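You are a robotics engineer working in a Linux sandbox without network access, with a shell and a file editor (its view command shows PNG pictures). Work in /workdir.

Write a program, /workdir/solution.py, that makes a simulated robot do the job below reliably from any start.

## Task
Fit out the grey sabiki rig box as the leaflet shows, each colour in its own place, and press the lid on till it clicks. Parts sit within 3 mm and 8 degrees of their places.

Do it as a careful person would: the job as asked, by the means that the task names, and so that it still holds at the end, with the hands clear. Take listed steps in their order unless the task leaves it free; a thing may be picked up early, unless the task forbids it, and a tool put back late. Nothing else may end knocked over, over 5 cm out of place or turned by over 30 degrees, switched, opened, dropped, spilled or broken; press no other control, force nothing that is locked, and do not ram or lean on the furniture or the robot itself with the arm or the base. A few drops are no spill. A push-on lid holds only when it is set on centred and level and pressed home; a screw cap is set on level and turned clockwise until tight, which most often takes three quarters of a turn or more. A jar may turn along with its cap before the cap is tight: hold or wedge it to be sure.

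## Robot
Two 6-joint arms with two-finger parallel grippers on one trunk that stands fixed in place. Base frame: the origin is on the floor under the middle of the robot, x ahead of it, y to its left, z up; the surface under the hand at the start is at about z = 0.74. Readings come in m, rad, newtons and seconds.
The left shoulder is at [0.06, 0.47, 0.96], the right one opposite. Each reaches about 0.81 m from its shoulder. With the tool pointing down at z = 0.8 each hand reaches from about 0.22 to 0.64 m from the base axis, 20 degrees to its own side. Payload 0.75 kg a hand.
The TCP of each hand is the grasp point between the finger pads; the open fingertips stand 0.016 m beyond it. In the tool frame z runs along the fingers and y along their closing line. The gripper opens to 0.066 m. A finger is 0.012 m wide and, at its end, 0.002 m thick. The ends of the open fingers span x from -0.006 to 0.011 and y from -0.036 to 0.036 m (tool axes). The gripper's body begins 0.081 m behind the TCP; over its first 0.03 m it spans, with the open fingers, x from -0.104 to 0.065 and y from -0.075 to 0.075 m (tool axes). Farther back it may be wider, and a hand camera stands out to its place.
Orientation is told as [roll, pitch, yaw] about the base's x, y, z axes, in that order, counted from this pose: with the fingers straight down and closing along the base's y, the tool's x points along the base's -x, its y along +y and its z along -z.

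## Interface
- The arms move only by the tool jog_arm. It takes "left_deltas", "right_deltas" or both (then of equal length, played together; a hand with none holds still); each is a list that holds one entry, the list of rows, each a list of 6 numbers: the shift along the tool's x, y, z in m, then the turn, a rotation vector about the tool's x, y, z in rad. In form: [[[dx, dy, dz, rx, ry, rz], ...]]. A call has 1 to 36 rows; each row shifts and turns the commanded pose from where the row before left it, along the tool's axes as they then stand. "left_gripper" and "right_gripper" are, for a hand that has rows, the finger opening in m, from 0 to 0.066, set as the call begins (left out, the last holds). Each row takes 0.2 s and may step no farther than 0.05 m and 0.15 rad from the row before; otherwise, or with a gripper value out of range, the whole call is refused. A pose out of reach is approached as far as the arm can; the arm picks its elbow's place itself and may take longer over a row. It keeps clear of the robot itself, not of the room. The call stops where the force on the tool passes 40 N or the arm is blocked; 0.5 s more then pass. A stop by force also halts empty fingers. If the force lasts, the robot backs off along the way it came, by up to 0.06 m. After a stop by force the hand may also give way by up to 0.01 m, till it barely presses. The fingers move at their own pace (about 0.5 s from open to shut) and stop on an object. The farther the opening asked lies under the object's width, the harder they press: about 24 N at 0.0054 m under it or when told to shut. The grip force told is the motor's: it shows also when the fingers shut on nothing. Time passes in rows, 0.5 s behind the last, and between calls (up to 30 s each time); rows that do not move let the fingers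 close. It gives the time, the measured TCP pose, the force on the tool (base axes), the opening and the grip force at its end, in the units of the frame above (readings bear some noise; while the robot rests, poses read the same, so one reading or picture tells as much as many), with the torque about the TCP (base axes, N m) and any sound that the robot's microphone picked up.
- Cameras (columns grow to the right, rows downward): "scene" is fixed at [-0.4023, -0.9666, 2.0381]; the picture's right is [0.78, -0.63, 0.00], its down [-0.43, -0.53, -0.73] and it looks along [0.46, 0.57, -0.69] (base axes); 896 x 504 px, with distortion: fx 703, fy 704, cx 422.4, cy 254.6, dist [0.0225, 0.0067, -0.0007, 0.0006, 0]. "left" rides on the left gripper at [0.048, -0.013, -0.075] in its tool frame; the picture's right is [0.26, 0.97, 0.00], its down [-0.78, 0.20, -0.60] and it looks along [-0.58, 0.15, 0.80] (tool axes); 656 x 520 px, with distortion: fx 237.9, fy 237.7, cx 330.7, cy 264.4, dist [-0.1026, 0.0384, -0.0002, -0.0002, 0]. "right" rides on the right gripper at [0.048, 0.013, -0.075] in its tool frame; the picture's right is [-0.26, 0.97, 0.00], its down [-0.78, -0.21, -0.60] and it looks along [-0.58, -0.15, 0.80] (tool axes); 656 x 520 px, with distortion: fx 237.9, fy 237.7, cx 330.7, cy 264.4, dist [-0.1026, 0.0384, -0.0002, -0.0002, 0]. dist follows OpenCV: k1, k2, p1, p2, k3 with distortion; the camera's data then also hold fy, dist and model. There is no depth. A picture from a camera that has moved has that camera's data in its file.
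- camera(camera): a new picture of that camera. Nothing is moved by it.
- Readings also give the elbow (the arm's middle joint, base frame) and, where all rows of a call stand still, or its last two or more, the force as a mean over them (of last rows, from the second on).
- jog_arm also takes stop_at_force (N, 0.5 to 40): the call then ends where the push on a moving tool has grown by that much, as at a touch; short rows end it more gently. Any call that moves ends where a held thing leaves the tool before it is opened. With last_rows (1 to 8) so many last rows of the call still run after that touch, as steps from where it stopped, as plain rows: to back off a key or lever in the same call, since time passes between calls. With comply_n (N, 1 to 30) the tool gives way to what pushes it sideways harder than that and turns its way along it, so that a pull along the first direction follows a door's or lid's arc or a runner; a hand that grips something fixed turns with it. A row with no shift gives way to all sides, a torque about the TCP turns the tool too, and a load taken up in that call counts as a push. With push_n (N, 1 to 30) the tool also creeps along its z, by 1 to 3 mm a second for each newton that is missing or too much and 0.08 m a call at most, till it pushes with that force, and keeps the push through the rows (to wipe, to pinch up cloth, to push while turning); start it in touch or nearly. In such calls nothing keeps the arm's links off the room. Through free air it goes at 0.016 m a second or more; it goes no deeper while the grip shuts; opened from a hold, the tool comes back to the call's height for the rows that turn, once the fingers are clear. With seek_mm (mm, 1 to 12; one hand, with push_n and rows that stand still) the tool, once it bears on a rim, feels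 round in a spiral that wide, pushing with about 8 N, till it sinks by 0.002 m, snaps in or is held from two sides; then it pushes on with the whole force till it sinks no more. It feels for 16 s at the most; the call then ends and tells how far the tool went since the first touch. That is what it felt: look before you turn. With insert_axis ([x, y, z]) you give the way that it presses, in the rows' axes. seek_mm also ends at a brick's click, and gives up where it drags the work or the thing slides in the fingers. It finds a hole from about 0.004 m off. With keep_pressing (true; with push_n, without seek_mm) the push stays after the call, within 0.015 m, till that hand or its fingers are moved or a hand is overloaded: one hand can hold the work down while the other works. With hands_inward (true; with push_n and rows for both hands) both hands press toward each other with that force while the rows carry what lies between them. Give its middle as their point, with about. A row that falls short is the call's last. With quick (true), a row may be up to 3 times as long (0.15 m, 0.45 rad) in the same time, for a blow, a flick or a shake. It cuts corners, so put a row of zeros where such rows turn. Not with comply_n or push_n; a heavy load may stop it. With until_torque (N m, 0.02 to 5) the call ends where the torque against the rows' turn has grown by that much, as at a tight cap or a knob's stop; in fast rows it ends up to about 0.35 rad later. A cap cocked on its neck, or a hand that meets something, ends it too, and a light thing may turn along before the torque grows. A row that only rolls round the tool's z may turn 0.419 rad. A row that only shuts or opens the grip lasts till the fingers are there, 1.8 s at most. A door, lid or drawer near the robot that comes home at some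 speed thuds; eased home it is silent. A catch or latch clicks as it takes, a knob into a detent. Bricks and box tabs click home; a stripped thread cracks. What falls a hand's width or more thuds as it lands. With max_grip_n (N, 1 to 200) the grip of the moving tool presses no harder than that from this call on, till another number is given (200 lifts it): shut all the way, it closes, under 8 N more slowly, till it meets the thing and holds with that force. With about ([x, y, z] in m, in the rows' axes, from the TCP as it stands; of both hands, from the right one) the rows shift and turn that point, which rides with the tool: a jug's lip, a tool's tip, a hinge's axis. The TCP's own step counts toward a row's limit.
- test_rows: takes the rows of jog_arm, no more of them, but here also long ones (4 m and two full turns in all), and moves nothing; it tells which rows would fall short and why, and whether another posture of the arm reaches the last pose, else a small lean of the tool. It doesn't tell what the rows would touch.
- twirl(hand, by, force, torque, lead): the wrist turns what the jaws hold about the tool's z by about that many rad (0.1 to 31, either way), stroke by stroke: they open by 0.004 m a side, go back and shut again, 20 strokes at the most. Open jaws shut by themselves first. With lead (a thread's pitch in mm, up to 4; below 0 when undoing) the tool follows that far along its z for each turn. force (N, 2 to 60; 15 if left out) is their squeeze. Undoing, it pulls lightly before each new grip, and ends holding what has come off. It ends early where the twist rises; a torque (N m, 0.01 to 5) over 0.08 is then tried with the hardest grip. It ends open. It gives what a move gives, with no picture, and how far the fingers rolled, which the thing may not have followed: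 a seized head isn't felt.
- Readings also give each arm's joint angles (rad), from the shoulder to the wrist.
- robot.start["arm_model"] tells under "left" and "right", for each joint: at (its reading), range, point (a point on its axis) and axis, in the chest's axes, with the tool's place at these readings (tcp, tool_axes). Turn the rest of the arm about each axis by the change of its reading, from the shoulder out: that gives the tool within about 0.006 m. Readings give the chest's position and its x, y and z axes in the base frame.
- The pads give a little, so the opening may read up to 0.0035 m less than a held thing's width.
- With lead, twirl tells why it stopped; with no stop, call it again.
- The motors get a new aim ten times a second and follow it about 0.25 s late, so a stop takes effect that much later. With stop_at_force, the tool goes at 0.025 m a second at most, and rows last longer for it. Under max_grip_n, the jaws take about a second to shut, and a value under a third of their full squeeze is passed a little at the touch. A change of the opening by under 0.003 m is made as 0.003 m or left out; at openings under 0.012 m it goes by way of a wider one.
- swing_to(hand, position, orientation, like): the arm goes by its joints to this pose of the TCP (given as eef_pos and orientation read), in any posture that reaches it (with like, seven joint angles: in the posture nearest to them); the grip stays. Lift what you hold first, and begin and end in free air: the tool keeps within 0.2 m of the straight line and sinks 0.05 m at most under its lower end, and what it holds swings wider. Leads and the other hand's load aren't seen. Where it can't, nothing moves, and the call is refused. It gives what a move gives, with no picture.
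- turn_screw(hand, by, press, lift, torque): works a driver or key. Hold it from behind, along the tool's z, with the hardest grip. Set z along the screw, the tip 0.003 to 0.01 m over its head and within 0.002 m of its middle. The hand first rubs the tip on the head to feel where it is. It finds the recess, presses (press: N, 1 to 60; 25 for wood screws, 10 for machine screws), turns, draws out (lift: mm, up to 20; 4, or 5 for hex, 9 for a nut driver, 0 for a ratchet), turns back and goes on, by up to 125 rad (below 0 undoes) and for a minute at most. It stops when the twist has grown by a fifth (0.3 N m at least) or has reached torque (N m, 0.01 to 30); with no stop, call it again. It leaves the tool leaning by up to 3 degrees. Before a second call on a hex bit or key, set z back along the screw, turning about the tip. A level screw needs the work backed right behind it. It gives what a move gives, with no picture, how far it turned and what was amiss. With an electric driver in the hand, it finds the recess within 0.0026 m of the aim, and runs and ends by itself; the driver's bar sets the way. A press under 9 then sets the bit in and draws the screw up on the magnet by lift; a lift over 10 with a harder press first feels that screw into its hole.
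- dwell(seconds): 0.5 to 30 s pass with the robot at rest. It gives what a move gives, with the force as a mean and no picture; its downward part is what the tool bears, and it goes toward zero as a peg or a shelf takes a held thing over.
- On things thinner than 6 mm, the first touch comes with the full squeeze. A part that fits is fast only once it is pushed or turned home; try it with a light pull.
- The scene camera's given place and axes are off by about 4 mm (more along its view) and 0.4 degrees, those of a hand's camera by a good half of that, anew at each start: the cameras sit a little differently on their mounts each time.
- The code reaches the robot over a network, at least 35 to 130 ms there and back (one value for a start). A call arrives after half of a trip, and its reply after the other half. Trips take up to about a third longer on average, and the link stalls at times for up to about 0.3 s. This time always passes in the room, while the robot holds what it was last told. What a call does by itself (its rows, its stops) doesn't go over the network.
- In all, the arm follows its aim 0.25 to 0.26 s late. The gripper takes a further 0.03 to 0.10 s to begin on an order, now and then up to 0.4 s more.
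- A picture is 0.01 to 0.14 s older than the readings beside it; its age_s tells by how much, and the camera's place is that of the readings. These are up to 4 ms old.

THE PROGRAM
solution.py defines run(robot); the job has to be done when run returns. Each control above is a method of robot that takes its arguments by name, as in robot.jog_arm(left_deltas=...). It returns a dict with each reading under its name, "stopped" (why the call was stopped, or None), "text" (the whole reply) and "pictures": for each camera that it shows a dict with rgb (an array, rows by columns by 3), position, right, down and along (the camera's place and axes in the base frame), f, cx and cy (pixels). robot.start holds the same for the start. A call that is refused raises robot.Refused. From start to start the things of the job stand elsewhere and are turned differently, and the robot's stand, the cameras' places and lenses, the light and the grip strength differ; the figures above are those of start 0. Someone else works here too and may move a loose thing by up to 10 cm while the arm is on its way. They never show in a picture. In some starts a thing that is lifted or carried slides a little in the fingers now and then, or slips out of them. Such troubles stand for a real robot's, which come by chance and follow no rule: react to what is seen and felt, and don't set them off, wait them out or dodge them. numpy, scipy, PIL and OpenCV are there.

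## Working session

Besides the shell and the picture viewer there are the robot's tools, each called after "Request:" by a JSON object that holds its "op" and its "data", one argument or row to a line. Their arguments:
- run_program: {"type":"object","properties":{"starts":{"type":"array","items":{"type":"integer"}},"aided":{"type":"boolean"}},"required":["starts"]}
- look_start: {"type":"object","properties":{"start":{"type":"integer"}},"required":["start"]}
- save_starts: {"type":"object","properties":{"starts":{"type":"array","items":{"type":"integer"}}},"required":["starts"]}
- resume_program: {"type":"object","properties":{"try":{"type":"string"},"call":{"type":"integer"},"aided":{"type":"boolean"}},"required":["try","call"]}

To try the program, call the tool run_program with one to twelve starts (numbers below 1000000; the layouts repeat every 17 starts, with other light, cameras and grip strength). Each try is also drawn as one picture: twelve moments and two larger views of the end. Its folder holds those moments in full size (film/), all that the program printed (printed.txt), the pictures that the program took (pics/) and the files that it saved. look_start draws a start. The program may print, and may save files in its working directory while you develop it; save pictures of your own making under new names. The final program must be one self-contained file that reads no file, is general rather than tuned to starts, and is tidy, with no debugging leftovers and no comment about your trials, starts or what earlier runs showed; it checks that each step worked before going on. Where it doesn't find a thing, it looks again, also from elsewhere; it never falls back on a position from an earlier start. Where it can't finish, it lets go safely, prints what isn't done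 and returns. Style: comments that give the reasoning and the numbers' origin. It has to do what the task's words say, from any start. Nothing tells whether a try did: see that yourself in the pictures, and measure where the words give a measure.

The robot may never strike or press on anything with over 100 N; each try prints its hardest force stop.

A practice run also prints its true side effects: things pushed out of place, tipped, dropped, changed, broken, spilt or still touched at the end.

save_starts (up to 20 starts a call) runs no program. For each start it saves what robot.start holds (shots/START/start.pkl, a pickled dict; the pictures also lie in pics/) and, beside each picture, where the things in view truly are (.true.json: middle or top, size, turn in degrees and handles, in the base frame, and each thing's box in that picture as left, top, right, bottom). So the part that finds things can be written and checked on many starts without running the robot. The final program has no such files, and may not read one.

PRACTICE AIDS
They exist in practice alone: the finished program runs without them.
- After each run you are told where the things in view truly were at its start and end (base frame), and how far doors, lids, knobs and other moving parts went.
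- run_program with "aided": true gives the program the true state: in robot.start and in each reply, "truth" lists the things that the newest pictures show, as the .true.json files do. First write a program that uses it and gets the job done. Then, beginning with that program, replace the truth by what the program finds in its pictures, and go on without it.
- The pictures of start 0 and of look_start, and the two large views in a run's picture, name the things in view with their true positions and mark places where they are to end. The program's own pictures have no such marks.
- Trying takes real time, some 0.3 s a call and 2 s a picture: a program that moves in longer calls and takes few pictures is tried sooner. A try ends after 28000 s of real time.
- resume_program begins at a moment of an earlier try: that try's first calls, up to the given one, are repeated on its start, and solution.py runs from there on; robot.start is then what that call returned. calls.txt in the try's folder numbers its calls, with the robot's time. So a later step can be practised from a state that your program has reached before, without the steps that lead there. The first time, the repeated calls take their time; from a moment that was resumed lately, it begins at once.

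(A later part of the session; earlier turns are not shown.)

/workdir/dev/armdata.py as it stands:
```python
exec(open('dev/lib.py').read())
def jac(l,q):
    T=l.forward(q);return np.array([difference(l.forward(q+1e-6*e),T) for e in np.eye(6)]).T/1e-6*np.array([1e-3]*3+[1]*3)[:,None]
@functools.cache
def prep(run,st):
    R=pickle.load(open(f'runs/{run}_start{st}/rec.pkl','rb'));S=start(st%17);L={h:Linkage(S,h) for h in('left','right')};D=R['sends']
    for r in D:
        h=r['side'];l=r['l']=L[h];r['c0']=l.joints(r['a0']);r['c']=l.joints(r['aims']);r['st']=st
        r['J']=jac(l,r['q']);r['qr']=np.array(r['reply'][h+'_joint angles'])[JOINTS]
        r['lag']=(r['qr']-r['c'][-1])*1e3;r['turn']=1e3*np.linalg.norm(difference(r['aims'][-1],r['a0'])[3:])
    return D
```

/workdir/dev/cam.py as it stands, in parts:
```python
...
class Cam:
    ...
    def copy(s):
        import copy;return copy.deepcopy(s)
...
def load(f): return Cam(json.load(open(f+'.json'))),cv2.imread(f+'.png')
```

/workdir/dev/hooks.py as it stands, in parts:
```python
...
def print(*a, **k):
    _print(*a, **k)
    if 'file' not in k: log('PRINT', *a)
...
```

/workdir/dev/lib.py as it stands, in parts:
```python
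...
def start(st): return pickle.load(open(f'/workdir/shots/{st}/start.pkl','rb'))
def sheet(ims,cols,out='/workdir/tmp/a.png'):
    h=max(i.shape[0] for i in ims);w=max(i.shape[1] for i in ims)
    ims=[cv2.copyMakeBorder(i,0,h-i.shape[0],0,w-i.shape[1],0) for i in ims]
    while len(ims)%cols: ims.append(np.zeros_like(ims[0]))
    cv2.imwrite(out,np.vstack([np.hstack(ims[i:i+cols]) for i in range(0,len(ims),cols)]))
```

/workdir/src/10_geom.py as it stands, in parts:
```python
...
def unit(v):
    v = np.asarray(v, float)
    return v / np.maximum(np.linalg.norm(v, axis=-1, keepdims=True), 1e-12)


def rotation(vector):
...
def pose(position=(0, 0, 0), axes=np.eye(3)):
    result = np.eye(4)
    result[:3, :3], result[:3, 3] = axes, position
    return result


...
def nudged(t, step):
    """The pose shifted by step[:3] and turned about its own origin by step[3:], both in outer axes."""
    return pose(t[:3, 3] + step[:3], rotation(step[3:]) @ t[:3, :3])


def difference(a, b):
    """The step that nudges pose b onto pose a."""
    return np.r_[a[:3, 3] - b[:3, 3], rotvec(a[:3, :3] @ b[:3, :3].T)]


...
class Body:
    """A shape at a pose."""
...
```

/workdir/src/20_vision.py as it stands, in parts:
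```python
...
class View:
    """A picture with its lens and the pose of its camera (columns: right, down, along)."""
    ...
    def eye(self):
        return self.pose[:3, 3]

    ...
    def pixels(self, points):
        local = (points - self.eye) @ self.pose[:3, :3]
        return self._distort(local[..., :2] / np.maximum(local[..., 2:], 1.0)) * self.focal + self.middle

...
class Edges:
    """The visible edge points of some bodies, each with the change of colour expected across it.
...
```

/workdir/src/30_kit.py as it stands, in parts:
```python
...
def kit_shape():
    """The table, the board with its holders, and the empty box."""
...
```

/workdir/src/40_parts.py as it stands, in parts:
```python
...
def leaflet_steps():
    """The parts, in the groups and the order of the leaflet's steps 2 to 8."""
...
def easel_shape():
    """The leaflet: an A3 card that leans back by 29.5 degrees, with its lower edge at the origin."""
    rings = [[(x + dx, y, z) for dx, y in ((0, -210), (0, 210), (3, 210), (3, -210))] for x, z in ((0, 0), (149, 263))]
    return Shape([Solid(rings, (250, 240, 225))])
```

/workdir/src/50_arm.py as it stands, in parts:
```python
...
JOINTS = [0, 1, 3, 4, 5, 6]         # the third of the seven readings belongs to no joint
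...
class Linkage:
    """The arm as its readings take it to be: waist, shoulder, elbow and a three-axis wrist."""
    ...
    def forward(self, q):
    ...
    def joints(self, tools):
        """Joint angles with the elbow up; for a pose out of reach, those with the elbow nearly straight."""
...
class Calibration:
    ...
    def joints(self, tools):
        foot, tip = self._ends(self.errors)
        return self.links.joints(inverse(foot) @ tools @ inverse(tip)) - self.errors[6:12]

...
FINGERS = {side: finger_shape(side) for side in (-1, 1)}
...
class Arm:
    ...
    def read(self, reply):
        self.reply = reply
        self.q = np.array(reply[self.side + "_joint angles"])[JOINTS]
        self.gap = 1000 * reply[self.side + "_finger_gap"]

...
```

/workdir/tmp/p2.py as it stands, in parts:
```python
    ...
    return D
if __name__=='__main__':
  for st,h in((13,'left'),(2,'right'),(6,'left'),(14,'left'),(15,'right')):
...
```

```bash
cd /workdir; for s in 4 2; do grep " [HD][123] \[" runs/010_start$s/log.txt | cut -c13-150 | sed 's/  */ /g'; done
```

```text
H1 [-5.8 -2.1 -8.8] [-4 2 23 3 -3 0] [ -5.5 -1.1 -12.1] [-2 4 19 2 -1 0] [ -3.9 -0.8 -13.5] [-2 2 15 3 -2 1]
H1 [-6.1 -1.4 -9.1] [-2 3 23 1 -2 3] [ -5.4 -1.2 -11.5] [-2 4 18 3 0 1] [ -3.4 -1.2 -14.4] [-2 5 14 0 -5 4]
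H1 [ -6.6 -1.9 -10.3] [-3 1 29 1 -6 3] [ -6.5 -0.6 -13.1] [-1 3 25 2 -4 3] [ -5.9 -0.7 -16.9] [-1 5 21 2 -2 0]
H1 [-6.4 -2.9 -9.9] [-5 1 29 1 -7 2] [ -5.9 -1.9 -12. ] [-3 1 25 1 -6 1] [ -3.9 -1.6 -13.2] [-3 -1 21 0 -9 3]
H1 [-6.4 -1.8 -9.2] [-3 1 26 2 -3 0] [ -5. -1.5 -10.6] [-3 0 22 2 -6 0] [ -4.7 -1.7 -13.9] [-3 2 18 2 -2 3]
H1 [ -7.8 -2.6 -11.1] [-4 -1 36 1 -9 4] [ -6. -2.8 -11.7] [ -4 -3 32 -2 -12 5] [ -5.3 -2.5 -14.5] [ -4 -2 28 0 -10 5]
H1 [ -7.2 -2.3 -10.8] [-3 0 33 0 -9 4] [ -6.2 -2.3 -12.8] [-3 1 28 0 -8 4] [ -4.8 -2.2 -15.3] [-3 1 24 -1 -9 4]
H1 [ -8. -1.6 -10.1] [ -2 -5 41 1 -12 4] [ -7.1 -1.7 -13.3] [ -2 -1 34 0 -10 4] [ -5.5 -1.6 -15.8] [ -2 0 27 0 -10 
H1 [ -8.4 -2.5 -10.8] [ -3 -5 43 -2 -14 6] [ -7.3 -2.1 -11.7] [ -3 -7 40 -1 -14 6] [ -6.9 -2.2 -16.1] [ -3 -4 36 -1 -12 
H2 [ -8.1 -2.1 -10.5] [ -3 -5 42 -1 -13 4] [ -6.8 -2.1 -12.4] [ -3 -3 36 -2 -13 7] [ -6.3 -1.8 -16.3] [ -3 -1 32 0 -12 
H2 [ -8.1 -2.6 -11.1] [ -3 -3 41 -1 -13 4] [ -6.3 -2.5 -11.9] [ -3 -5 37 -2 -16 7] [ -5.3 -2.4 -15. ] [ -3 -4 33 -2 -16 
H2 [ -9.7 -2.2 -11.9] [ -2 -8 52 -3 -18 8] [ -8.3 -1.9 -13.4] [ -2 -8 47 -2 -19 8] [ -7.4 -1.8 -17.1] [ -2 -6 43 -2 -19 
H2 [ -9.6 -3. -12. ] [ -4 -8 52 -2 -18 8] [ -8.2 -1.8 -13.3] [ -2 -7 46 -3 -18 8] [ -7.4 -1.6 -16.5] [ -2 -6 42 -2 -17 
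H2 [ -9.8 -1.5 -11.3] [ -1 -10 55 -2 -19 9] [ -8.2 -1.5 -12. ] [ -1 -12 51 -4 -22 10] [ -7.1 -0.3 -14.5] [ 1 -12 47 -4 -22 1
H2 [-10. -1.1 -11.8] [ 0 -12 60 -4 -26 12] [-10.1 -1. -14.7] [ 0 -10 57 -3 -22 10] [ -9.1 -1. -16.7] [ 0 -11 51 -3 -18 
H2 [-11.1 -1.8 -12. ] [ -1 -13 62 -4 -22 12] [ -9.5 -1.5 -14.5] [ -1 -11 58 -3 -26 12] [ -9.1 -1.6 -17.2] [ -1 -11 54 -4 -22 1
H2 [-10.2 -1. -11.6] [ 0 -12 59 -4 -23 12] [ -9.2 -1.1 -13.6] [ 0 -10 54 -4 -21 13] [ -7.6 -0.7 -15.5] [ 0 -11 49 -4 -23 1
H2 [-10.7 -1.2 -13.4] [ 0 -10 62 -4 -26 14] [ -9.5 -1.2 -14.2] [ 0 -12 59 -5 -26 13] [ -8.5 -1.1 -15.6] [ 0 -14 55 -5 -24 1
H3 [-8.5 -0.7 -7.8] [ 0 -18 60 -5 -29 16] [ -8.5 -0.7 -11.7] [ 0 -15 57 -4 -27 15] [ -8.3 -0.8 -15. ] [ 0 -15 55 -5 -25 14]
H3 [-8.7 -0.7 -9.7] [ 0 -13 56 -4 -25 13] [ -8.3 -0.7 -12.4] [ 0 -12 53 -4 -23 13] [ -8.3 -0.7 -15.4] [ 0 -14 53 -4 -24 14]
H3 [-7.2 -0.1 -8.6] [ 1 -9 45 -3 -19 14] [ -7.1 -0.2 -11.6] [ 1 -9 45 -4 -20 14] [ -6.9 0.7 -15.2] [ 2 -11 47 -3 -24 13]
H3 [-8. 0.2 -8.5] [ 1 -14 54 -4 -25 15] [ -8.4 -0. -11.5] [ 1 -16 57 -6 -28 15] [ -8.4 -0.1 -15.9] [ 1 -14 55 -6 -26 16]
H3 [-7.7 -0.9 -8.4] [ -1 -14 55 -4 -29 14] [ -8.6 0. -12.8] [ 1 -13 57 -5 -27 15] [ -7.9 0. -15.4] [ 1 -13 52 -5 -25 14]
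H3 [-7.7 -0.8 -8.4] [ 0 -13 53 -4 -26 12] [ -8.6 -0.7 -12.8] [ 0 -14 59 -4 -29 15] [ -8.7 -0.3 -17.8] [ 1 -10 54 -4 -26 14]
H3 [-8.6 -1.9 -8.6] [ -2 -16 59 -5 -27 13] [ -9.2 -1.9 -12.9] [ -2 -15 60 -4 -28 14] [ -8.6 -1.8 -17.8] [ -2 -11 56 -5 -28 14]
H3 [-7. -1.1 -8.5] [ -1 -11 48 -4 -24 12] [ -7.4 0.2 -11.6] [ 1 -11 49 -4 -24 14] [ -7.6 0.2 -14.6] [ 1 -14 52 -4 -26 15]
H3 [-8.1 0.6 -7.9] [ 2 -15 55 -5 -25 15] [ -7.7 0.8 -10.7] [ 2 -14 51 -3 -23 14] [ -8.2 0.5 -15.9] [ 2 -14 56 -6 -28 15]
D1 [-11.4 0.1 -21.8] [ 2 5 61 -7 -30 16] [-11. 0.2 -21.7] [ 2 1 58 -6 -26 14] [ -9.3 0.7 -21.4] [ 2 -4 54 -4 -26 1
D1 [-11.9 1.1 -22.3] [ 5 4 65 -9 -32 19] [-11.5 1.2 -22.2] [ 5 1 61 -8 -27 16] [-10.2 1.6 -22. ] [ 5 -4 57 -6 -25 1
D1 [-12. -0.5 -20.2] [ 2 0 66 -9 -31 18] [-11.2 -0.3 -20. ] [ 2 -4 62 -7 -28 16] [ -9.9 0.1 -19.8] [ 2 -9 58 -6 -26 1
D1 [-11. -0. -21.2] [ 2 5 59 -8 -30 18]
D1 [-12.2 0.3 -22.1] [ 3 4 64 -8 -30 16]
D1 [-11. 0.2 -20. ] [ 3 1 64 -8 -33 17]
D1 [-10.7 0.7 -19.7] [ 3 2 60 -8 -30 16]
D1 [-11. -0.7 -20.2] [ 1 1 64 -8 -32 18]
D1 [-10. -1.3 -18. ] [ 0 -1 60 -7 -31 17]
D2 [ -9.7 0.8 -18.5] [ 2 5 49 -3 -23 11] [ -8.8 1. -18.3] [ 2 2 46 -1 -21 9] [ -7.9 1.3 -18.2] [ 2 -3 42 0 -17 
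D2 [-11.4 -0.1 -22.2] [ 1 8 56 -1 -24 11] [-10.6 0.1 -22. ] [ 1 4 52 0 -22 8] [ -9.3 0.6 -22.4] [ 1 -1 50 2 -23 
D2 [-10.8 1.2 -22.5] [ 2 8 57 0 -30 10] [-10.8 1.2 -22.5] [ 2 4 53 1 -23 8] [ -9.9 1.5 -22.8] [ 2 -1 51 3 -22 
D2 [ -9.9 -0.6 -18.4] [ 0 3 53 -2 -25 10]
D2 [-11. 0.9 -21.3] [ 2 6 56 0 -25 11]
D2 [-11.3 0.3 -22.2] [ 1 8 56 0 -26 10]
D2 [-10.1 1.3 -20.1] [ 3 7 51 0 -25 9]
D2 [-10.7 -0.3 -22.5] [ 0 10 53 0 -25 11]
D2 [-10.6 0.5 -20.8] [ 2 8 52 -1 -23 8]
D3 [-10.7 1. -19.6] [ 3 6 51 -1 -20 10] [ -9.3 1.4 -19.3] [ 3 2 47 0 -20 7] [ -7.6 1.8 -19. ] [ 3 -3 43 2 -20 
D3 [-10.8 -0.6 -20.1] [ 0 4 56 -1 -26 10] [-10.4 -0.5 -20. ] [ 0 1 52 0 -21 7] [ -8.7 0. -19.7] [ 0 -4 48 2 -22 
D3 [-10.9 0.1 -21.3] [ 1 7 54 -1 -24 9] [-10.3 0.1 -20.6] [ 1 4 49 0 -18 6] [ -7.9 0.8 -20.2] [ 1 -1 44 2 -22 
D3 [ -9.6 -0. -18.3] [ 1 6 45 0 -18 8]
D3 [ -9.8 0.6 -20.4] [ 1 10 46 1 -20 10]
D3 [-11.7 0. -22.8] [ 0 9 55 1 -23 9]
D3 [-10.4 0.1 -20.1] [ 1 7 50 -1 -22 10]
D3 [-11. 0. -21.] [ 0 7 52 1 -21 7]
D3 [-10.7 -1.1 -22.9] [ -1 13 48 1 -20 6]
H1 [-5.7 -1.5 -9. ] [-3 5 21 0 -1 -5] [ -3.7 -1.5 -10.7] [-3 6 14 0 -3 -5] [ -3.1 -1.5 -12.4] [-3 5 8 0 2 -5]
H1 [-4.4 -2.3 -7.2] [-4 5 15 0 0 -7] [ -4.1 -2.3 -10. ] [-4 7 11 0 3 -7] [ -2.6 -2.3 -12.3] [-4 7 5 0 3 -7]
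H1 [-6. -1.1 -8.6] [-2 5 20 0 1 -7] [ -4.4 -1.1 -11.5] [-2 7 15 0 -2 -7] [ -3.1 -1. -12.7] [-2 5 10 0 -1 -5]
H1 [-5.6 -2.3 -7.9] [-4 5 18 0 3 -8] [-3.4 -2.2 -7.9] [-4 2 13 0 -1 -7] [ -2.6 -2.2 -11.3] [-4 4 7 0 1 -7]
H1 [-5.2 -3.2 -8.4] [-6 6 16 0 2 -8] [ -3.8 -3.2 -10.1] [-6 7 12 0 0 -8] [ -3.3 -3.2 -12.7] [-6 5 11 0 0 -8]
H1 [-6.8 -3.4 -8.5] [ -6 0 30 0 -3 -10] [ -5.3 -3.4 -11.4] [ -6 4 21 0 -3 -11] [ -3.3 -3.4 -11.4] [-6 0 15 0 -3 -9]
H1 [-5.4 -3.1 -8.2] [-5 5 18 0 1 -8] [-4. -3.5 -8.3] [-5 2 13 -2 1 -8] [ -2.9 -3.5 -12.3] [-5 5 8 -2 1 -8]
H1 [-6.6 -5.1 -8.7] [ -8 -1 32 -2 -6 -11] [ -5.8 -4. -10.4] [ -6 1 23 -2 -1 -11] [ -4.2 -4. -11.5] [ -6 -1 17 -2 0 -11]
H1 [-5.6 -4.6 -7.8] [ -7 0 26 -2 -5 -12] [ -5.2 -3.5 -10.6] [ -5 2 21 -2 -3 -10] [ -5. -3.5 -14. ] [ -5 5 15 -2 2 -10]
H2 [-5.5 -4.1 -8.3] [ -7 6 17 -2 2 -11] [-4.1 -4.1 -8.4] [ -7 3 12 -2 3 -11] [ -3.2 -4.1 -12.4] [ -7 6 7 -2 3 -11]
H2 [-6. -3.7 -7.2] [ -6 1 22 -2 2 -10] [ -4.9 -3.7 -10. ] [ -6 6 13 -2 4 -10] [ -2.6 -3.7 -10.6] [ -6 2 9 -2 0 -11]
H2 [-5.6 -4.6 -6.8] [ -7 1 21 -2 1 -11] [ -4.3 -4.6 -10. ] [ -7 5 15 -2 0 -11] [ -3. -4.6 -10.6] [ -7 2 9 -2 3 -11]
H2 [-5.9 -4.3 -6.9] [ -7 4 16 -2 7 -11] [-3.9 -4.3 -8.7] [ -7 5 9 -2 5 -11] [ -2.9 -4.3 -10.8] [ -7 1 10 -2 0 -10]
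H2 [-5.4 -4.2 -7.5] [ -7 9 9 -2 10 -11] [ -4.1 -4.2 -10.4] [ -7 13 1 -2 12 -11] [ -1.4 -4.2 -11. ] [ -7 10 -5 -2 8 -11]
H2 [-5.4 -4.2 -7.1] [-7 5 14 -2 6 -9] [-3.8 -4.2 -9.9] [-7 9 6 -2 6 -9] [ -2.4 -4.2 -11.1] [-7 5 4 -2 4 -9]
H2 [-5.3 -5.7 -6.4] [ -9 5 12 -2 8 -13] [-3.7 -4.6 -8.7] [ -7 7 5 -2 7 -10] [-2.2 -4.6 -9.9] [ -7 5 -1 -2 8 -10]
H2 [-4.5 -2.8 -5.6] [-4 8 4 -2 13 -9] [-3.2 -2.8 -8.8] [-4 12 -4 -2 14 -9] [ -1.2 -2.8 -10.5] [ -4 11 -10 -2 12 -9]
H2 [-4.3 -4.2 -6.3] [-7 11 1 -2 15 -9] [-2.3 -3. -7. ] [-5 9 -4 -2 11 -9] [-0.7 -3. -8.1] [ -5 7 -10 -2 12 -9]
H3 [-2.1 -3.4 -1.4] [ -5 3 -1 -2 10 -10] [-1.8 -3.4 -4.9] [ -5 5 -3 -2 10 -10] [-1.6 -3.4 -9.8] [ -5 8 -6 -2 11 -10]
H3 [-1. -4.2 -2.7] [ -7 10 -9 -2 11 -10] [-2.1 -4.2 -5.9] [-7 7 -3 -2 10 -9] [-2. -4.2 -8.3] [-7 3 -1 -2 9 -9]
H3 [-2.4 -4.1 -1.6] [-7 1 4 -2 6 -9] [-2.4 -4.1 -4.4] [-7 2 2 -2 9 -9] [-1.7 -1.8 -8.7] [-3 5 -3 -2 10 -7]
H3 [-1.3 -2.7 -0.2] [-4 3 -5 -2 11 -9] [-1.8 -2.7 -4.5] [-4 4 -2 -2 10 -7] [-1.9 -2.7 -8. ] [-4 3 -2 -2 10 -7]
H3 [-2.7 -3.9 -1.7] [-6 -1 7 -2 5 -9] [-3.3 -3.9 -7.3] [-6 6 3 -2 9 -9] [-2.5 -3.9 -8.5] [-6 2 1 -2 10 -9]
H3 [-1.3 -3.7 -1.1] [-6 6 -8 -2 13 -8] [-1.4 -3.7 -2.8] [ -6 5 -11 -2 18 -8] [-2. -3.7 -8.1] [-6 2 -1 -2 10 -9]
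H3 [-2. -3.6 -1.5] [ -6 4 -2 -2 10 -10] [-1.8 -3.5 -2.7] [ -6 1 -3 -2 12 -10] [-1.6 -3.5 -6.5] [-6 2 -6 -2 14 -8]
H3 [-3.5 -3.1 -0.9] [-5 -4 11 -2 6 -9] [-3. -3.1 -4.9] [-5 0 7 -2 7 -9] [-2.2 -3.1 -7.8] [-5 1 1 -2 9 -7]
H3 [-3.3 -3.7 -1.4] [-6 -3 11 -2 4 -8] [-3.9 -3.7 -5.4] [-6 0 8 -2 9 -8] [-3. -2.5 -7.2] [-4 -3 7 -2 9 -9]
D1 [ -5.3 -1.9 -11.9] [-3 16 10 -2 4 -7] [ -5.3 -1.9 -11.9] [-3 13 6 -2 11 -7] [ -3.4 -1.9 -12.6] [-3 9 2 -2 9 -7]
D1 [ -6.5 -1. -15.1] [-1 20 13 -2 3 -4] [ -5.5 -0.9 -15.1] [-1 17 9 -2 5 -4] [ -4.3 -0.9 -15.8] [-1 13 6 -2 6 -4]
D1 [ -4. -0.9 -11.7] [-1 20 1 -2 6 -3] [ -3.2 -0.9 -11.7] [-1 17 -3 -2 9 -4] [ -2.6 -0.9 -12.9] [-1 13 -5 -2 11 -4]
D1 [ -3.8 -1.4 -14. ] [-2 23 3 -2 1 -4]
D1 [ -4.6 -1.1 -14.1] [-1 23 3 -2 4 -6]
D1 [ -3.9 -0.4 -10.7] [ 0 19 -1 -2 9 -3]
D1 [ -2.7 -0.8 -12.1] [-1 23 -3 -2 3 -3]
D1 [ -3.2 -0.3 -13.6] [ 0 24 1 -2 1 -3]
D1 [ -2.4 0.8 -14.1] [ 2 31 -12 -2 8 -3]
D2 [ -2.4 0.5 -15.5] [ 2 35 -14 -2 9 -3] [ -2.6 0.5 -18.1] [ 2 32 -10 -2 5 -3] [ -2.8 0.5 -20.2] [ 2 28 -8 -2 7 -3]
D2 [ -2.7 0.2 -16. ] [ 1 33 -10 -2 6 -1] [ -1.9 0.3 -16.1] [ 1 31 -14 -2 9 -2] [ -3.2 0.3 -20.8] [ 1 27 -4 -2 5 -2]
D2 [ -4.9 0. -17.4] [ 1 30 1 -2 5 -4] [ -3.9 0. -17.5] [ 1 28 -4 -2 8 -4] [ -2. 0.1 -18.1] [ 1 24 -8 -2 6 -4]
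D2 [ -3.8 -0.5 -15.5] [ 0 28 -1 -2 3 -5]
D2 [ -5.2 0.5 -18.3] [ 2 29 7 -2 -1 -1]
D2 [ -5.7 -0.3 -18.1] [ 0 27 9 -2 0 -2]
D2 [ -4.1 -0.4 -15.3] [ 0 26 2 -2 2 -2]
D2 [ -3.9 -0.6 -13.4] [ 0 23 2 -2 3 -3]
D2 [ -3.9 -0.3 -15.2] [ 0 25 4 -2 0 -2]
D3 [ -4.5 -0.5 -16.1] [ 0 27 3 -2 2 -3] [ -4.3 -0.5 -16.1] [ 0 24 -2 -2 9 -3] [ -3.8 -0.5 -18.2] [ 0 20 -1 -2 7 -3]
D3 [ -5.6 0.6 -15.9] [ 2 21 13 -2 -2 -3] [ -4.8 0.6 -15.1] [ 2 19 6 -2 5 -3] [ -2.8 0.6 -15.1] [ 2 14 0 -2 5 -3]
D3 [ -4.1 0.2 -16.4] [ 1 25 8 -2 -5 -2] [ -4.1 0.2 -16.4] [ 1 22 3 -2 3 -3] [ -4. -0.4 -19.1] [ 0 18 6 -2 1 -3]
D3 [ -4.2 -1.4 -16.3] [-2 26 5 -2 -1 -4]
D3 [ -5.3 -0.9 -17.6] [-1 24 13 -2 -5 -3]
D3 [ -4.3 -0.9 -17.3] [-1 28 5 -2 -2 -3]
D3 [ -4.9 -2.2 -20.3] [-3 33 6 -2 -4 -6]
D3 [ -4.6 -1.6 -17.6] [-2 28 6 -2 -2 -5]
D3 [ -6.1 -1.8 -19.5] [ -2 24 20 -2 -10 -5]
```

```bash
cd /workdir; sed -n 12,16p runs/010_start2/calls.txt | cut -c1-900; python3 - <<'E'
exec(open('dev/armdata.py').read())
D=prep('010',2)
print(D[8]['reply']['text'])
for st in (2,4,13,5):
    D=prep('010',st);D=[r for r in D if r['n']>11]
    # per call: change of actual minus change of command (base axes, radial/tangential/vertical)
    rows=[]
    for i in range(3,len(D)):
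        r=D[i];p=D[i-3]
        if i>=81 or i%3 or i%27==0: continue
        l=r['l'];C=r['aims'][-1][:3,3];rr=unit((C-l.shoulder)*[1,1,0]);B=np.array([rr,np.cross(Z,rr),Z])
        e=lambda r:l.forward(r['qr'])[:3,3]-r['aims'][-1][:3,3]
        rows.append(np.r_[B@(e(r)-e(p)),B@(C-p['aims'][-1][:3,3])])
    R=np.array(rows);print(st,'std',R[:,:3].std(0),'mean',R[:,:3].mean(0));print(np.linalg.lstsq(np.c_[R[:,3:],np.ones(len(R))],R[:,:3],rcond=None)[0].T)
E
```

```text
12 27.0 s jog_arm
13 28.2 s jog_arm
14 29.4 s jog_arm
15 31.6 s jog_arm
16 32.8 s jog_arm
t: 31.6
left_eef_pos: [0.2988, 0.3307, 0.995]
left_orientation: [0.009, 0.017, -0.002]
left_force: [0.3, -0.1, -0.5]
left_moment: [-0.01, 0.04, 0.03]
left_finger_gap: 0.0659
left_finger_force: 0.0
left_joint angles: [0.527, -0.232, 0.0, 2.042, 0.002, 1.353, 0.524]
left_elbow: [0.05, 0.4759, 1.2661]
right_eef_pos: [0.452, -0.0657, 0.8388]
right_orientation: [-0.028, 0.007, 0.001]
right_force: [-2.5, -2.9, 0.9]
right_moment: [-0.11, 0.02, 0.05]
right_finger_gap: 0.0653
right_finger_force: 0.1
right_joint angles: [0.806, 0.913, 0.0, 0.85, -0.014, 1.403, 0.806]
right_elbow: [0.2501, -0.272, 1.0961]
right joints allow a turn about the tool's z of: [2.094, -3.84]
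chest position: [0.0001, -0.0001, 0.96]
chest axes: [[1.0, 0.0, 0.0], [0.0, 1.0, 0.0], [0.0, 0.0, 1.0]]
2 std [1.   1.05 0.89] mean [ 0.01 -0.14  0.13]
[[-0.03 -0.23  0.05  0.04]
 [-0.37 -0.1   0.23 -0.08]
 [-0.14  0.13  0.19  0.15]]
4 std [0.79 0.82 0.83] mean [-0.2   0.08 -0.21]
[[-0.01 -0.01  0.08 -0.19]
 [-0.08 -0.1  -0.12  0.09]
 [ 0.06 -0.13 -0.03 -0.17]]
13 std [0.59 0.54 0.91] mean [-0.13 -0.05  0.09]
[[ 0.03  0.13  0.06 -0.12]
 [-0.05  0.08 -0.05 -0.04]
 [ 0.26  0.23  0.02  0.06]]
5 std [0.87 0.59 0.58] mean [ 0.11 -0.05  0.06]
[[ 0.05  0.11  0.2   0.09]
 [ 0.04  0.01 -0.02 -0.05]
 [-0.    0.    0.12  0.05]]
```

```bash
cd /workdir; python3 - <<'E'
exec(open('dev/armdata.py').read())
A={k:[] for k in (1,2,3,4,6)};Q={k:[] for k in A};W=[]
for st in (2,4,13,5):
    D=prep('010',st);D=[r for r in D if r['n']>11][:81]
    l=D[0]['l'];C=D[0]['aims'][-1][:3,3];rr=unit((C-l.shoulder)*[1,1,0]);B=np.array([rr,np.cross(Z,rr),Z])
    E=np.array([np.r_[B@(l.forward(r['qr'])[:3,3]-r['aims'][-1][:3,3]),1e3*B@difference(l.forward(r['qr']),r['aims'][-1])[3:]] for r in D]).reshape(3,9,3,6)
    for k in A: A[k].append((E[:,k:]-E[:,:-k]).reshape(-1,6))
    d=E[:,:,1:]-E[:,:,:-1];W.append(d-d.mean(1,keepdims=True))
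    print(st,'ori by trial',E[:,:,0,3:].reshape(-1,3)[::3].round().astype(int).tolist())
for k in A: print(k,np.vstack(A[k]).std(0))
print('within',np.concatenate(W).reshape(-1,6).std(0))
E
```

```text
2 ori by trial [[0, 25, 3], [0, 25, 4], [0, 24, 3], [-2, 25, 5], [-2, 27, 5], [-2, 25, 4], [-2, 12, 5], [-2, 9, 5], [-2, 12, 5]]
4 ori by trial [[1, 22, -3], [0, 22, -5], [0, 23, -4], [-1, 23, -2], [-1, 25, -5], [-1, 25, -4], [1, 10, -4], [1, 12, -3], [0, 13, -4]]
13 ori by trial [[0, 25, -2], [0, 27, -3], [0, 25, -2], [0, 25, -3], [0, 26, -2], [0, 27, -4], [0, 13, -2], [0, 13, -2], [0, 14, -2]]
5 ori by trial [[2, 25, 2], [-1, 21, -1], [-2, 20, 0], [-2, 19, 0], [-2, 21, -2], [-2, 21, -2], [-2, 6, -1], [-2, 4, 0], [-2, 4, 0]]
1 [0.89 0.74 1.11 0.58 3.14 1.46]
2 [0.99 0.82 1.2  0.73 3.3  1.72]
3 [0.93 0.8  1.09 0.88 3.07 1.67]
4 [1.03 0.91 1.19 1.   3.21 1.64]
6 [1.23 0.99 1.27 1.22 3.17 1.43]
within [0.47 0.38 0.86 0.5  2.54 0.99]
```

```bash
cd /workdir; python3 - <<'E'
exec(open('dev/armdata.py').read())
for st in (2,4,13,5):
  D=prep('010',st);D=[r for r in D if r['n']>11]
  l=D[0]['l'];C=D[0]['aims'][-1][:3,3];rr=unit((C-l.shoulder)*[1,1,0]);B=np.array([rr,np.cross(Z,rr),Z])
  for dec in (9,5,4,3):
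    drift=np.zeros(3);E=[]
    for r in D:
        P=np.vstack([r['a0'][:3,3],r['aims'][:,:3,3]]);R=r['a0'][:3,:3];rows=np.diff(P,axis=0)@R/1000
        drift+=1000*R@(rows.round(dec)-rows).sum(0)
        E.append(B@(l.forward(r['qr'])[:3,3]-r['aims'][-1][:3,3]-drift))
    E=np.array(E)[:81].reshape(3,9,3,3)
    print(st,dec,(E-E.mean(1,keepdims=True)).reshape(-1,3).std(0),'drift',B@drift)
E
```

```text
2 9 [0.71 0.79 0.94] drift [ 0. -0. -0.]
2 5 [0.7  0.8  0.94] drift [-0.07  0.   -0.05]
2 4 [0.56 0.57 0.85] drift [ 0.22 -1.66 -1.16]
2 3 [2.06 5.13 5.46] drift [-32.3   41.89 113.59]
4 9 [0.9  0.63 0.88] drift [ 0. -0. -0.]
4 5 [0.88 0.62 0.88] drift [ 0.06 -0.28  0.12]
4 4 [0.6  0.55 0.82] drift [-4.41 -0.3  -3.09]
4 3 [2.54 5.87 6.29] drift [-42.91  85.09  35.38]
13 9 [0.52 0.42 0.76] drift [-0.  0.  0.]
13 5 [0.55 0.43 0.77] drift [ 0.62  0.2  -0.2 ]
13 4 [0.5  0.4  0.68] drift [-2.22 -3.69  3.99]
13 3 [5.97 2.9  8.96] drift [ 58.12  35.42 115.71]
5 9 [0.67 0.43 0.6 ] drift [-0.  0. -0.]
5 5 [0.67 0.42 0.61] drift [ 0.36 -0.06 -0.14]
5 4 [0.65 0.43 0.55] drift [-1.5   0.6   3.07]
5 3 [5.83 2.42 5.9 ] drift [83.78 17.96 62.04]
```

```bash
cd /workdir; cat > dev/armdata.py <<'E'
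exec(open('dev/lib.py').read())
def jac(l,q):
    T=l.forward(q);return np.array([difference(l.forward(q+1e-6*e),T) for e in np.eye(6)]).T/1e-6*np.array([1e-3]*3+[1]*3)[:,None]
@functools.cache
def prep(run,st,old=True):
    R=pickle.load(open(f'runs/{run}_start{st}/rec.pkl','rb'));S=start(st%17);L={h:Linkage(S,h) for h in('left','right')};D=R['sends'];true={};last={}
    for r in D:
        h=r['side'];l=r['l']=L[h]
        if old:   # replay with rounded rows
            if h not in last or np.abs(last[h]-r['a0']).max()>1e-6: true[h]=r['a0'].copy()
            before=r['a0'];T=true[h];out=[];t0=T
            for aim in r['aims']:
                way=difference(aim,before);count=int(max(np.linalg.norm(way[:3])/49,np.linalg.norm(way[3:])/0.147))+1
                for _ in range(count):
                    row=(np.r_[way[:3]@before[:3,:3]/1000,way[3:]@before[:3,:3]]/count).round(4);before=nudged(before,way/count);T=T@pose(row[:3]*1000,rotation(row[3:]))
                out.append(T)
            last[h]=before;true[h]=T;r['a0']=t0;r['aims']=np.array(out)
        r['c0']=l.joints(r['a0']);r['c']=l.joints(r['aims']);r['st']=st
        r['J']=jac(l,r['q']);r['qr']=np.array(r['reply'][h+'_joint angles'])[JOINTS]
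        r['lag']=(r['qr']-r['c'][-1])*1e3;r['turn']=1e3*np.linalg.norm(difference(r['aims'][-1],r['a0'])[3:])
    return D
E
python3 - <<'E'
exec(open('dev/armdata.py').read())
for st in (2,4,13,5):
  D=prep('010',st);D=[r for r in D if r['n']>11]
  l=D[0]['l'];C=D[0]['aims'][-1][:3,3];rr=unit((C-l.shoulder)*[1,1,0]);B=np.array([rr,np.cross(Z,rr),Z])
  idx={'H1':range(0,27,3),'H2':range(27,54,3),'H3':range(54,81,3),'H3+3':range(55,81,3),'H3+7':range(56,81,3)}
  for k,n in enumerate(('D1','D2','D3')): idx[n]=[81+15*k+i for i in (0,3,6,9,10,11,12,13,14)]
  print('st',st,D[0]['qr'])
  for n,I in idx.items():
    E=np.array([B@(l.forward(D[i]['qr'])[:3,3]-D[i]['aims'][-1][:3,3]) for i in I]);Lg=np.array([D[i]['lag'] for i in I])
    print(n,E.mean(0).round(1),E.std(0),'lag',Lg.mean(0).round(1),Lg.std(0).round(1),'corr12 %.1f 24 %.1f 14 %.1f'%tuple(np.corrcoef(Lg[:,[1,2,4]].T)[[0,1,0],[1,2,2]]))
E
```

```text
st 2 [ 0.81  0.91  0.86 -0.01  1.4   0.81]
H1 [-5.4 -1.3 -8.3] [0.64 0.62 0.54] lag [-2.1  5.1 18.5 -0.5  0.3 -5.5] [0.9 2.2 4.8 0.8 2.6 0.9] corr12 -0.9 24 -0.8 14 0.9
H2 [-5.7 -1.8 -8.3] [0.31 0.78 0.46] lag [-2.5  4.8 19.2 -2.1  1.6 -6.2] [1.4 2.2 3.3 0.  2.1 1.2] corr12 -0.9 24 -0.9 14 0.8
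H3 [-2.5 -1.8 -4.7] [0.69 0.44 0.66] lag [-2.5  3.2  9.7 -2.1 -1.5 -5.8] [0.8 3.4 6.2 0.  2.8 0.6] corr12 -0.9 24 -0.9 14 0.8
H3+3 [-2.7 -1.8 -5.1] [0.67 0.44 1.33] lag [-2.4  4.8  8.1 -2.1  0.5 -5.5] [0.8 2.  5.  0.  3.  0.9] corr12 -0.5 24 -0.9 14 0.5
H3+7 [-2.3 -1.3 -4.4] [0.39 0.71 0.57] lag [-1.7  4.3  6.7 -2.   0.5 -4.9] [1.3 1.5 3.1 0.  1.6 0.9] corr12 -0.8 24 -0.9 14 0.6
D1 [ -4.8   0.1 -14.8] [0.81 0.4  1.73] lag [ 0.9 19.4 13.1 -2.1 -4.4 -2.3] [0.7 2.6 4.  0.  2.6 1.1] corr12 -0.1 24 -0.6 14 -0.0
D2 [ -5.1   0.  -16.5] [0.92 0.36 1.44] lag [ 0.8 23.1 11.6 -2.1 -3.4 -2.2] [0.6 1.7 5.1 0.  2.2 1. ] corr12 -0.4 24 -0.8 14 0.2
D3 [ -5.1   0.1 -17.1] [0.61 0.57 1.05] lag [ 1.  24.3 11.5 -2.1 -4.  -1.8] [1.  3.  4.8 0.  2.5 0.6] corr12 -0.8 24 -0.9 14 0.6
st 4 [ 0.86  0.85  1.01 -0.33  1.08  0.98]
H1 [-5.7 -1.8 -8.9] [0.37 0.47 0.52] lag [-2.5  4.  19.3  2.   0.1  0.6] [0.8 1.3 2.7 0.9 1.7 1.4] corr12 -0.8 24 -0.8 14 0.6
H2 [-5.7 -1.9 -9.2] [0.46 0.46 0.57] lag [-2.6  5.  18.4  1.2  0.3  0.3] [0.7 1.8 3.2 0.5 2.1 1.4] corr12 -0.8 24 -0.8 14 0.5
H3 [-2.5 -1.3 -5.2] [0.58 0.69 0.57] lag [-2.   5.2  6.2  1.3  0.8  0.6] [1.2 2.6 4.7 0.4 2.9 1.4] corr12 -0.9 24 -0.9 14 0.9
H3+3 [-2.7 -1.  -5.7] [0.65 0.72 0.73] lag [-1.6  5.8  6.3  1.4  1.1  1.1] [1.2 2.1 4.9 0.8 2.9 0.7] corr12 -0.9 24 -1.0 14 0.8
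H3+7 [-2.5 -0.9 -5.6] [0.53 0.73 1.04] lag [-1.4  6.   5.7  1.1  0.9  1. ] [1.2 1.7 2.5 0.8 1.  0.8] corr12 -0.4 24 -0.7 14 0.0
D1 [ -5.7  -0.2 -16.9] [0.59 0.62 1.35] lag [ 1.  21.2 14.1 -2.4 -3.5  4.6] [1.2 2.3 2.1 0.4 1.1 0.9] corr12 -0.3 24 -0.4 14 0.5
D2 [ -5.6   0.4 -17.3] [0.59 0.63 1.54] lag [ 0.5 24.1  8.2  4.3  1.4 -1.5] [1.  1.7 2.2 0.8 1.8 0.9] corr12 0.6 24 -0.7 14 -0.5
D3 [ -6.    0.2 -17.4] [0.64 0.55 1.49] lag [ 0.2 23.8  8.8  4.5  2.9 -1.6] [1.  2.4 3.8 0.9 2.4 1.2] corr12 -0.4 24 -0.9 14 0.3
st 13 [ 0.82  0.85  0.96 -0.    1.36  0.81]
H1 [-5.5  1.  -7.9] [0.45 0.42 0.57] lag [-1.7  7.3 13.4 -0.4  5.2 -4.1] [0.8 1.1 2.1 0.  1.7 0.9] corr12 -0.6 24 -0.6 14 0.3
H2 [-5.7  1.2 -8.3] [0.34 0.43 0.37] lag [-1.9  7.4 14.5 -0.4  4.8 -4.2] [0.8 1.6 2.6 0.  1.2 0.6] corr12 -0.9 24 -0.9 14 0.8
H3 [-2.1  1.3 -4. ] [0.35 0.38 0.65] lag [-2.3  6.6  1.2 -0.4  5.  -4. ] [0.7 2.9 3.5 0.  2.  1. ] corr12 -1.0 24 -0.9 14 0.9
H3+3 [-1.7  1.  -3.7] [0.31 0.47 0.42] lag [-1.6  7.1 -0.9 -0.4  5.8 -3.6] [0.9 1.6 2.4 0.  1.4 0.5] corr12 -0.9 24 -0.8 14 0.6
H3+7 [-1.8  0.8 -3.9] [0.35 0.47 0.57] lag [-1.3  7.5 -0.9 -0.4  5.5 -3.4] [0.8 1.2 1.8 0.  1.2 0.7] corr12 -0.5 24 -0.6 14 0.2
D1 [ -4.5  -0.2 -14.9] [0.18 0.34 0.73] lag [ 0.5 24.7  4.8 -0.4  1.4 -1. ] [0.6 1.6 1.2 0.  0.7 0.6] corr12 -0.6 24 -0.4 14 -0.2
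D2 [ -4.9   0.2 -15.5] [0.44 0.46 0.46] lag [-0.2 25.3  5.7 -0.4  1.7 -1.2] [0.8 0.7 1.7 0.  1.3 0.6] corr12 -0.5 24 -0.4 14 0.4
D3 [ -5.1  -0.2 -15.6] [0.45 0.54 0.64] lag [ 0.6 24.2  7.9 -0.4  0.8 -1. ] [1.  2.1 2.7 0.  0.9 1. ] corr12 -0.9 24 -0.6 14 0.6
st 5 [0.67 0.2  2.1  0.   0.88 0.66]
H1 [-7.2  1.2 -4.5] [0.69 0.42 0.42] lag [-3.6  3.3 15.2  0.6  3.7 -3.6] [1.9 2.2 2.5 2.2 2.3 4.9] corr12 -0.8 24 -0.5 14 0.2
H2 [-6.7  1.1 -4.2] [0.49 0.49 0.4 ] lag [-4.5  2.9 14.6  2.7  2.7 -6.6] [1.4 1.4 1.8 0.  1.3 1.5] corr12 -0.6 24 -0.7 14 -0.0
H3 [-0.4  1.  -0.8] [0.57 0.4  0.41] lag [-4.4  3.5 -1.6  3.2  3.1 -6.2] [1.  1.8 1.9 0.8 1.5 1.2] corr12 -0.7 24 -0.2 14 -0.3
H3+3 [-0.7  0.6 -1. ] [0.41 0.35 0.48] lag [-3.5  3.5 -0.8  4.   3.3 -6. ] [0.9 1.3 1.5 0.9 1.8 1.1] corr12 -0.3 24 -0.6 14 -0.4
H3+7 [-0.3  0.4 -0.7] [0.44 0.32 0.43] lag [-3.3  3.2 -1.6  4.7  3.1 -5.6] [0.9 1.3 1.4 0.  0.9 1.2] corr12 -0.4 24 -0.4 14 -0.4
D1 [-4.  -0.2 -6.1] [0.29 0.46 0.3 ] lag [-1.5 13.7  6.5  4.7 -0.6 -3.8] [1.4 1.  1.  0.  1.  1.7] corr12 -0.4 24 -0.5 14 -0.0
D2 [-3.6 -0.3 -6. ] [0.65 0.28 0.57] lag [-1.3 13.8  5.9  4.7 -1.4 -3. ] [0.8 1.7 1.8 0.  0.8 0.9] corr12 -0.4 24 0.1 14 -0.6
D3 [-4.1  0.  -6.5] [0.39 0.44 0.58] lag [-2.2 14.3  7.5  4.7 -2.4 -4.7] [1.3 1.4 0.9 0.  1.8 1.4] corr12 0.4 24 -0.7 14 -0.1
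```

```bash
cd /workdir; python3 - <<'E'
exec(open('dev/armdata.py').read())
for st in (2,4,13,5):
  D=prep('010',st);D=[r for r in D if r['n']>11]
  l=D[0]['l']
  idx=[range(0,27,3),range(27,54,3),range(54,81,3),range(55,81,3),range(56,81,3)]+[[81+15*k+i for i in (0,3,6,9,10,11,12,13,14)] for k in range(3)]
  E=[];C=[];dC=[]
  for I in idx:
    e=np.array([l.forward(D[i]['qr'])[:3,3]-D[i]['aims'][-1][:3,3] for i in I]);E.append(e-e.mean(0));C+=[D[i]['aims'][-1][:3,3] for i in I]
  E=np.vstack(E);C=np.array(C)
  print(st,'std',E.std(0))
  for a in range(3):
    per=np.arange(0.4,4,0.01);amp=[abs((E[:,a]*np.exp(2j*np.pi*C[:,a]/p)).mean())*2 for p in per];k=np.argsort(amp)[::-1]
    print('  axis',a,'best period %.2f amp %.2f'%(per[k[0]],amp[k[0]]),'amp@1 %.2f @2 %.2f'%(amp[60],amp[160]))
E
```

```text
2 std [0.6  0.62 1.07]
  axis 0 best period 1.13 amp 0.27 amp@1 0.09 @2 0.13
  axis 1 best period 3.99 amp 0.25 amp@1 0.17 @2 0.23
  axis 2 best period 0.56 amp 0.36 amp@1 0.19 @2 0.32
4 std [0.51 0.66 1.06]
  axis 0 best period 0.70 amp 0.28 amp@1 0.06 @2 0.05
  axis 1 best period 1.24 amp 0.36 amp@1 0.14 @2 0.16
  axis 2 best period 0.51 amp 0.49 amp@1 0.07 @2 0.44
13 std [0.38 0.43 0.56]
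  axis 0 best period 0.56 amp 0.15 amp@1 0.05 @2 0.02
  axis 1 best period 0.78 amp 0.19 amp@1 0.10 @2 0.06
  axis 2 best period 1.52 amp 0.27 amp@1 0.11 @2 0.10
5 std [0.5  0.41 0.46]
  axis 0 best period 1.08 amp 0.23 amp@1 0.19 @2 0.08
  axis 1 best period 0.89 amp 0.24 amp@1 0.14 @2 0.04
  axis 2 best period 1.55 amp 0.21 amp@1 0.08 @2 0.10
```

```bash
cd /workdir; ls runs/009_start16/pics/*right.png | tr '\n' ' '; sed -n '/pick lid/,/lined up False/p' runs/009_start16/log.txt | cut -c1-170; cat > dev/show.py <<'E'
# show.py run start n[,n..] [scale] [crop]: pictures with the believed edges
exec(open('/workdir/dev/lib.py').read())
def load_view(folder,rec):
    fs=sorted(glob.glob(f'{folder}/pics/*_{rec["side"]}.png'));R=rec
    return fs
def views(folder):
    R=pickle.load(open(folder+'/rec.pkl','rb'))['looks'];out={}
    for side in('left','right'):
        fs=sorted(glob.glob(f'{folder}/pics/*_{side}.png'),key=lambda f:int(f.split('/')[-1].split('_')[0]))[3:]
        for f,r in zip(fs,[r for r in R if r['side']==side]): r['file']=f;out[r['n']]=r
    return out
def make(r):
    j=json.load(open(r['file'][:-3]+'json'));j['rgb']=cv2.imread(r['file'])[:,:,::-1];v=View(j);v.pose=r['pose']
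    parts=[p for g in leaflet_steps() for p in g]
    for p,(n,T) in zip(parts,r['parts']): p.pose=T
    v.load=None
    if r['load']:
        c=[p for p in parts if p.name==r['load']];held=r['tool']@r['in_hand']
        v.load=c[r.get('which',0)] if len(c)>1 else c[0];v.load.pose=held
    v.fingers=[Body(sh,r['tool']@pose(s*r['gap']/2*Y)) for s,sh in FINGERS.items()];v.hand=v.fingers
    v.parts=parts;v.fix=[Body(kit_shape())]+[Body(easel_shape(),T) for T in r['easel']];v.rec=r
    return v
if __name__=='__main__' and len(sys.argv)>3:
    V=views(f'/workdir/runs/{sys.argv[1]}_start{sys.argv[2]}');sc=float(sys.argv[4]) if len(sys.argv)>4 else 1
    crop=list(map(int,sys.argv[5].split(','))) if len(sys.argv)>5 else [0,0,656,520];ims=[];plain=len(sys.argv)>6
    for n in map(int,sys.argv[3].split(',')):
        v=make(V[n]);P=[p for p in v.parts if p.pose is not None]
        im=(cv2.resize(v.rgb[:,:,::-1]/255,None,fx=sc,fy=sc,interpolation=cv2.INTER_CUBIC).clip(0,1)**.75*255).astype(np.uint8)
        for bodies,others,col in(() if plain else((v.fix[:1],P,(0,255,0)),(P,v.fix,(255,0,255)))):
            for u in v.pixels(Edges(v,bodies,others,3000,shun=v.fingers).points): x,y=np.round((u+.5)*sc-.5).astype(int);im[y:y+1+(sc>2.5),x:x+1+(sc>2.5)]=col
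        im=im[int(crop[1]*sc):int(crop[3]*sc),int(crop[0]*sc):int(crop[2]*sc)].copy();cv2.putText(im,str(n),(5,18),0,.6,(0,255,255),1);ims.append(im)
    sheet(ims,max(1,min(len(ims),int(1500//ims[0].shape[1]))))
E
python3 dev/show.py 009 16 29,32,36,58 1.1
```

```text
runs/009_start16/pics/000_right.png runs/009_start16/pics/005_right.png runs/009_start16/pics/007_right.png runs/009_start16/pics/020_right.png runs/009_start16/pics/023_right.png runs/009_start16/pics/026_right.png runs/009_start16/pics/029_right.png runs/009_start16/pics/031_right.png runs/009_start16/pics/034_right.png runs/009_start16/pics/036_right.png runs/009_start16/pics/040_right.png runs/009_start16/pics/045_right.png runs/009_start16/pics/048_right.png runs/009_start16/pics/055_right.png runs/009_start16/pics/063_right.png runs/009_start16/pics/067_right.png runs/009_start16/pics/072_right.png   25   64.8  pick lid ('right', np.int64(379), np.float64(12.6)) cost 0.34
  26   70.8   travel r [ -25. -247.  105.] z [ 0.   -0.38 -0.92] q [ 0.65  0.63  1.34 -0.28  1.42 -0.83] off (0.8 -0.5 0.0 | 0.0 -0.0 -0.4) gap 26.6
  27   70.8    look r score 0.66 news (2.2 -1.4 1.3 | -0.9 -0.3 -0.2)
  27   70.8    see lid True 0.60/472 0.60/472 moved (-0.3 0.3 -0.3 | 0.2 -0.2 0.1) at [ -25.3 -254.7   22.7]
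  28   74.9     shift r at [ -25.4 -246.5   81.9] off (0.1 0.6 0.2 | -1.0 -0.0 -0.5) lag [-3  8 -6  3  8 -5] F [0.6, 0.1, 1.8] 
  29   74.9    look r score 0.61 news (-0.3 -0.3 -0.7 | -0.1 0.1 -0.1)
  29   74.9    see lid True 0.62/413 0.62/413 moved (0.1 -0.1 0.3 | -0.0 0.8 -0.0) at [ -25.2 -254.8   23.1]
  30   77.8     shift r at [ -24.9 -247.4   63.6] off (-0.0 -0.2 -0.2 | -0.9 -0.7 -0.2) lag [ 3  8 -5  4  8 -3] F [-0.3, -0.1, 1.2] T
  31   79.7     fingers r 0.0 -> 13.4 N 22.3 {'max_grip_n': 200}
  32   79.7    look r score 0.61 news (0.1 -0.1 0.3 | -0.0 0.0 0.0)
  32   79.7    see lid True 0.62/321 moved (0.9 -0.1 -0.1 | 0.1 -0.2 -0.1) at [ -24.4 -254.9   23. ]
  33   82.5     shift r at [ -23.7 -247.5   81.3] off (0.7 0.1 0.3 | -0.0 -0.3 -0.1) lag [ 3 41 12 -2 -2  6] F [0.8, 0.9, -4.0] T
  33   82.5  berth (array([ 0.,  0., 41.]), np.True_)
  35   92.8   travel r [ -0.  -7. 103.] z [ 0.    0.4  -0.92] q [0.74 0.93 0.81 0.37 1.13 2.21] off (-0.9 -1.1 -5.1 | -0.6 0.2 0.0) gap 13.4
  36   92.8    look r score 0.85 news (-1.0 1.0 0.7 | 0.1 0.2 -0.0)
  36   92.8    load True 0.51/315 0.54/316 moved(tool) (-0.5 -0.2 8.3 | -0.3 1.2 0.1) at [-2.4  2.3 51.2]
  36   92.8   lined up False part off (-2.4 2.3 10.2 | 0.6 0.2 -0.2)
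```

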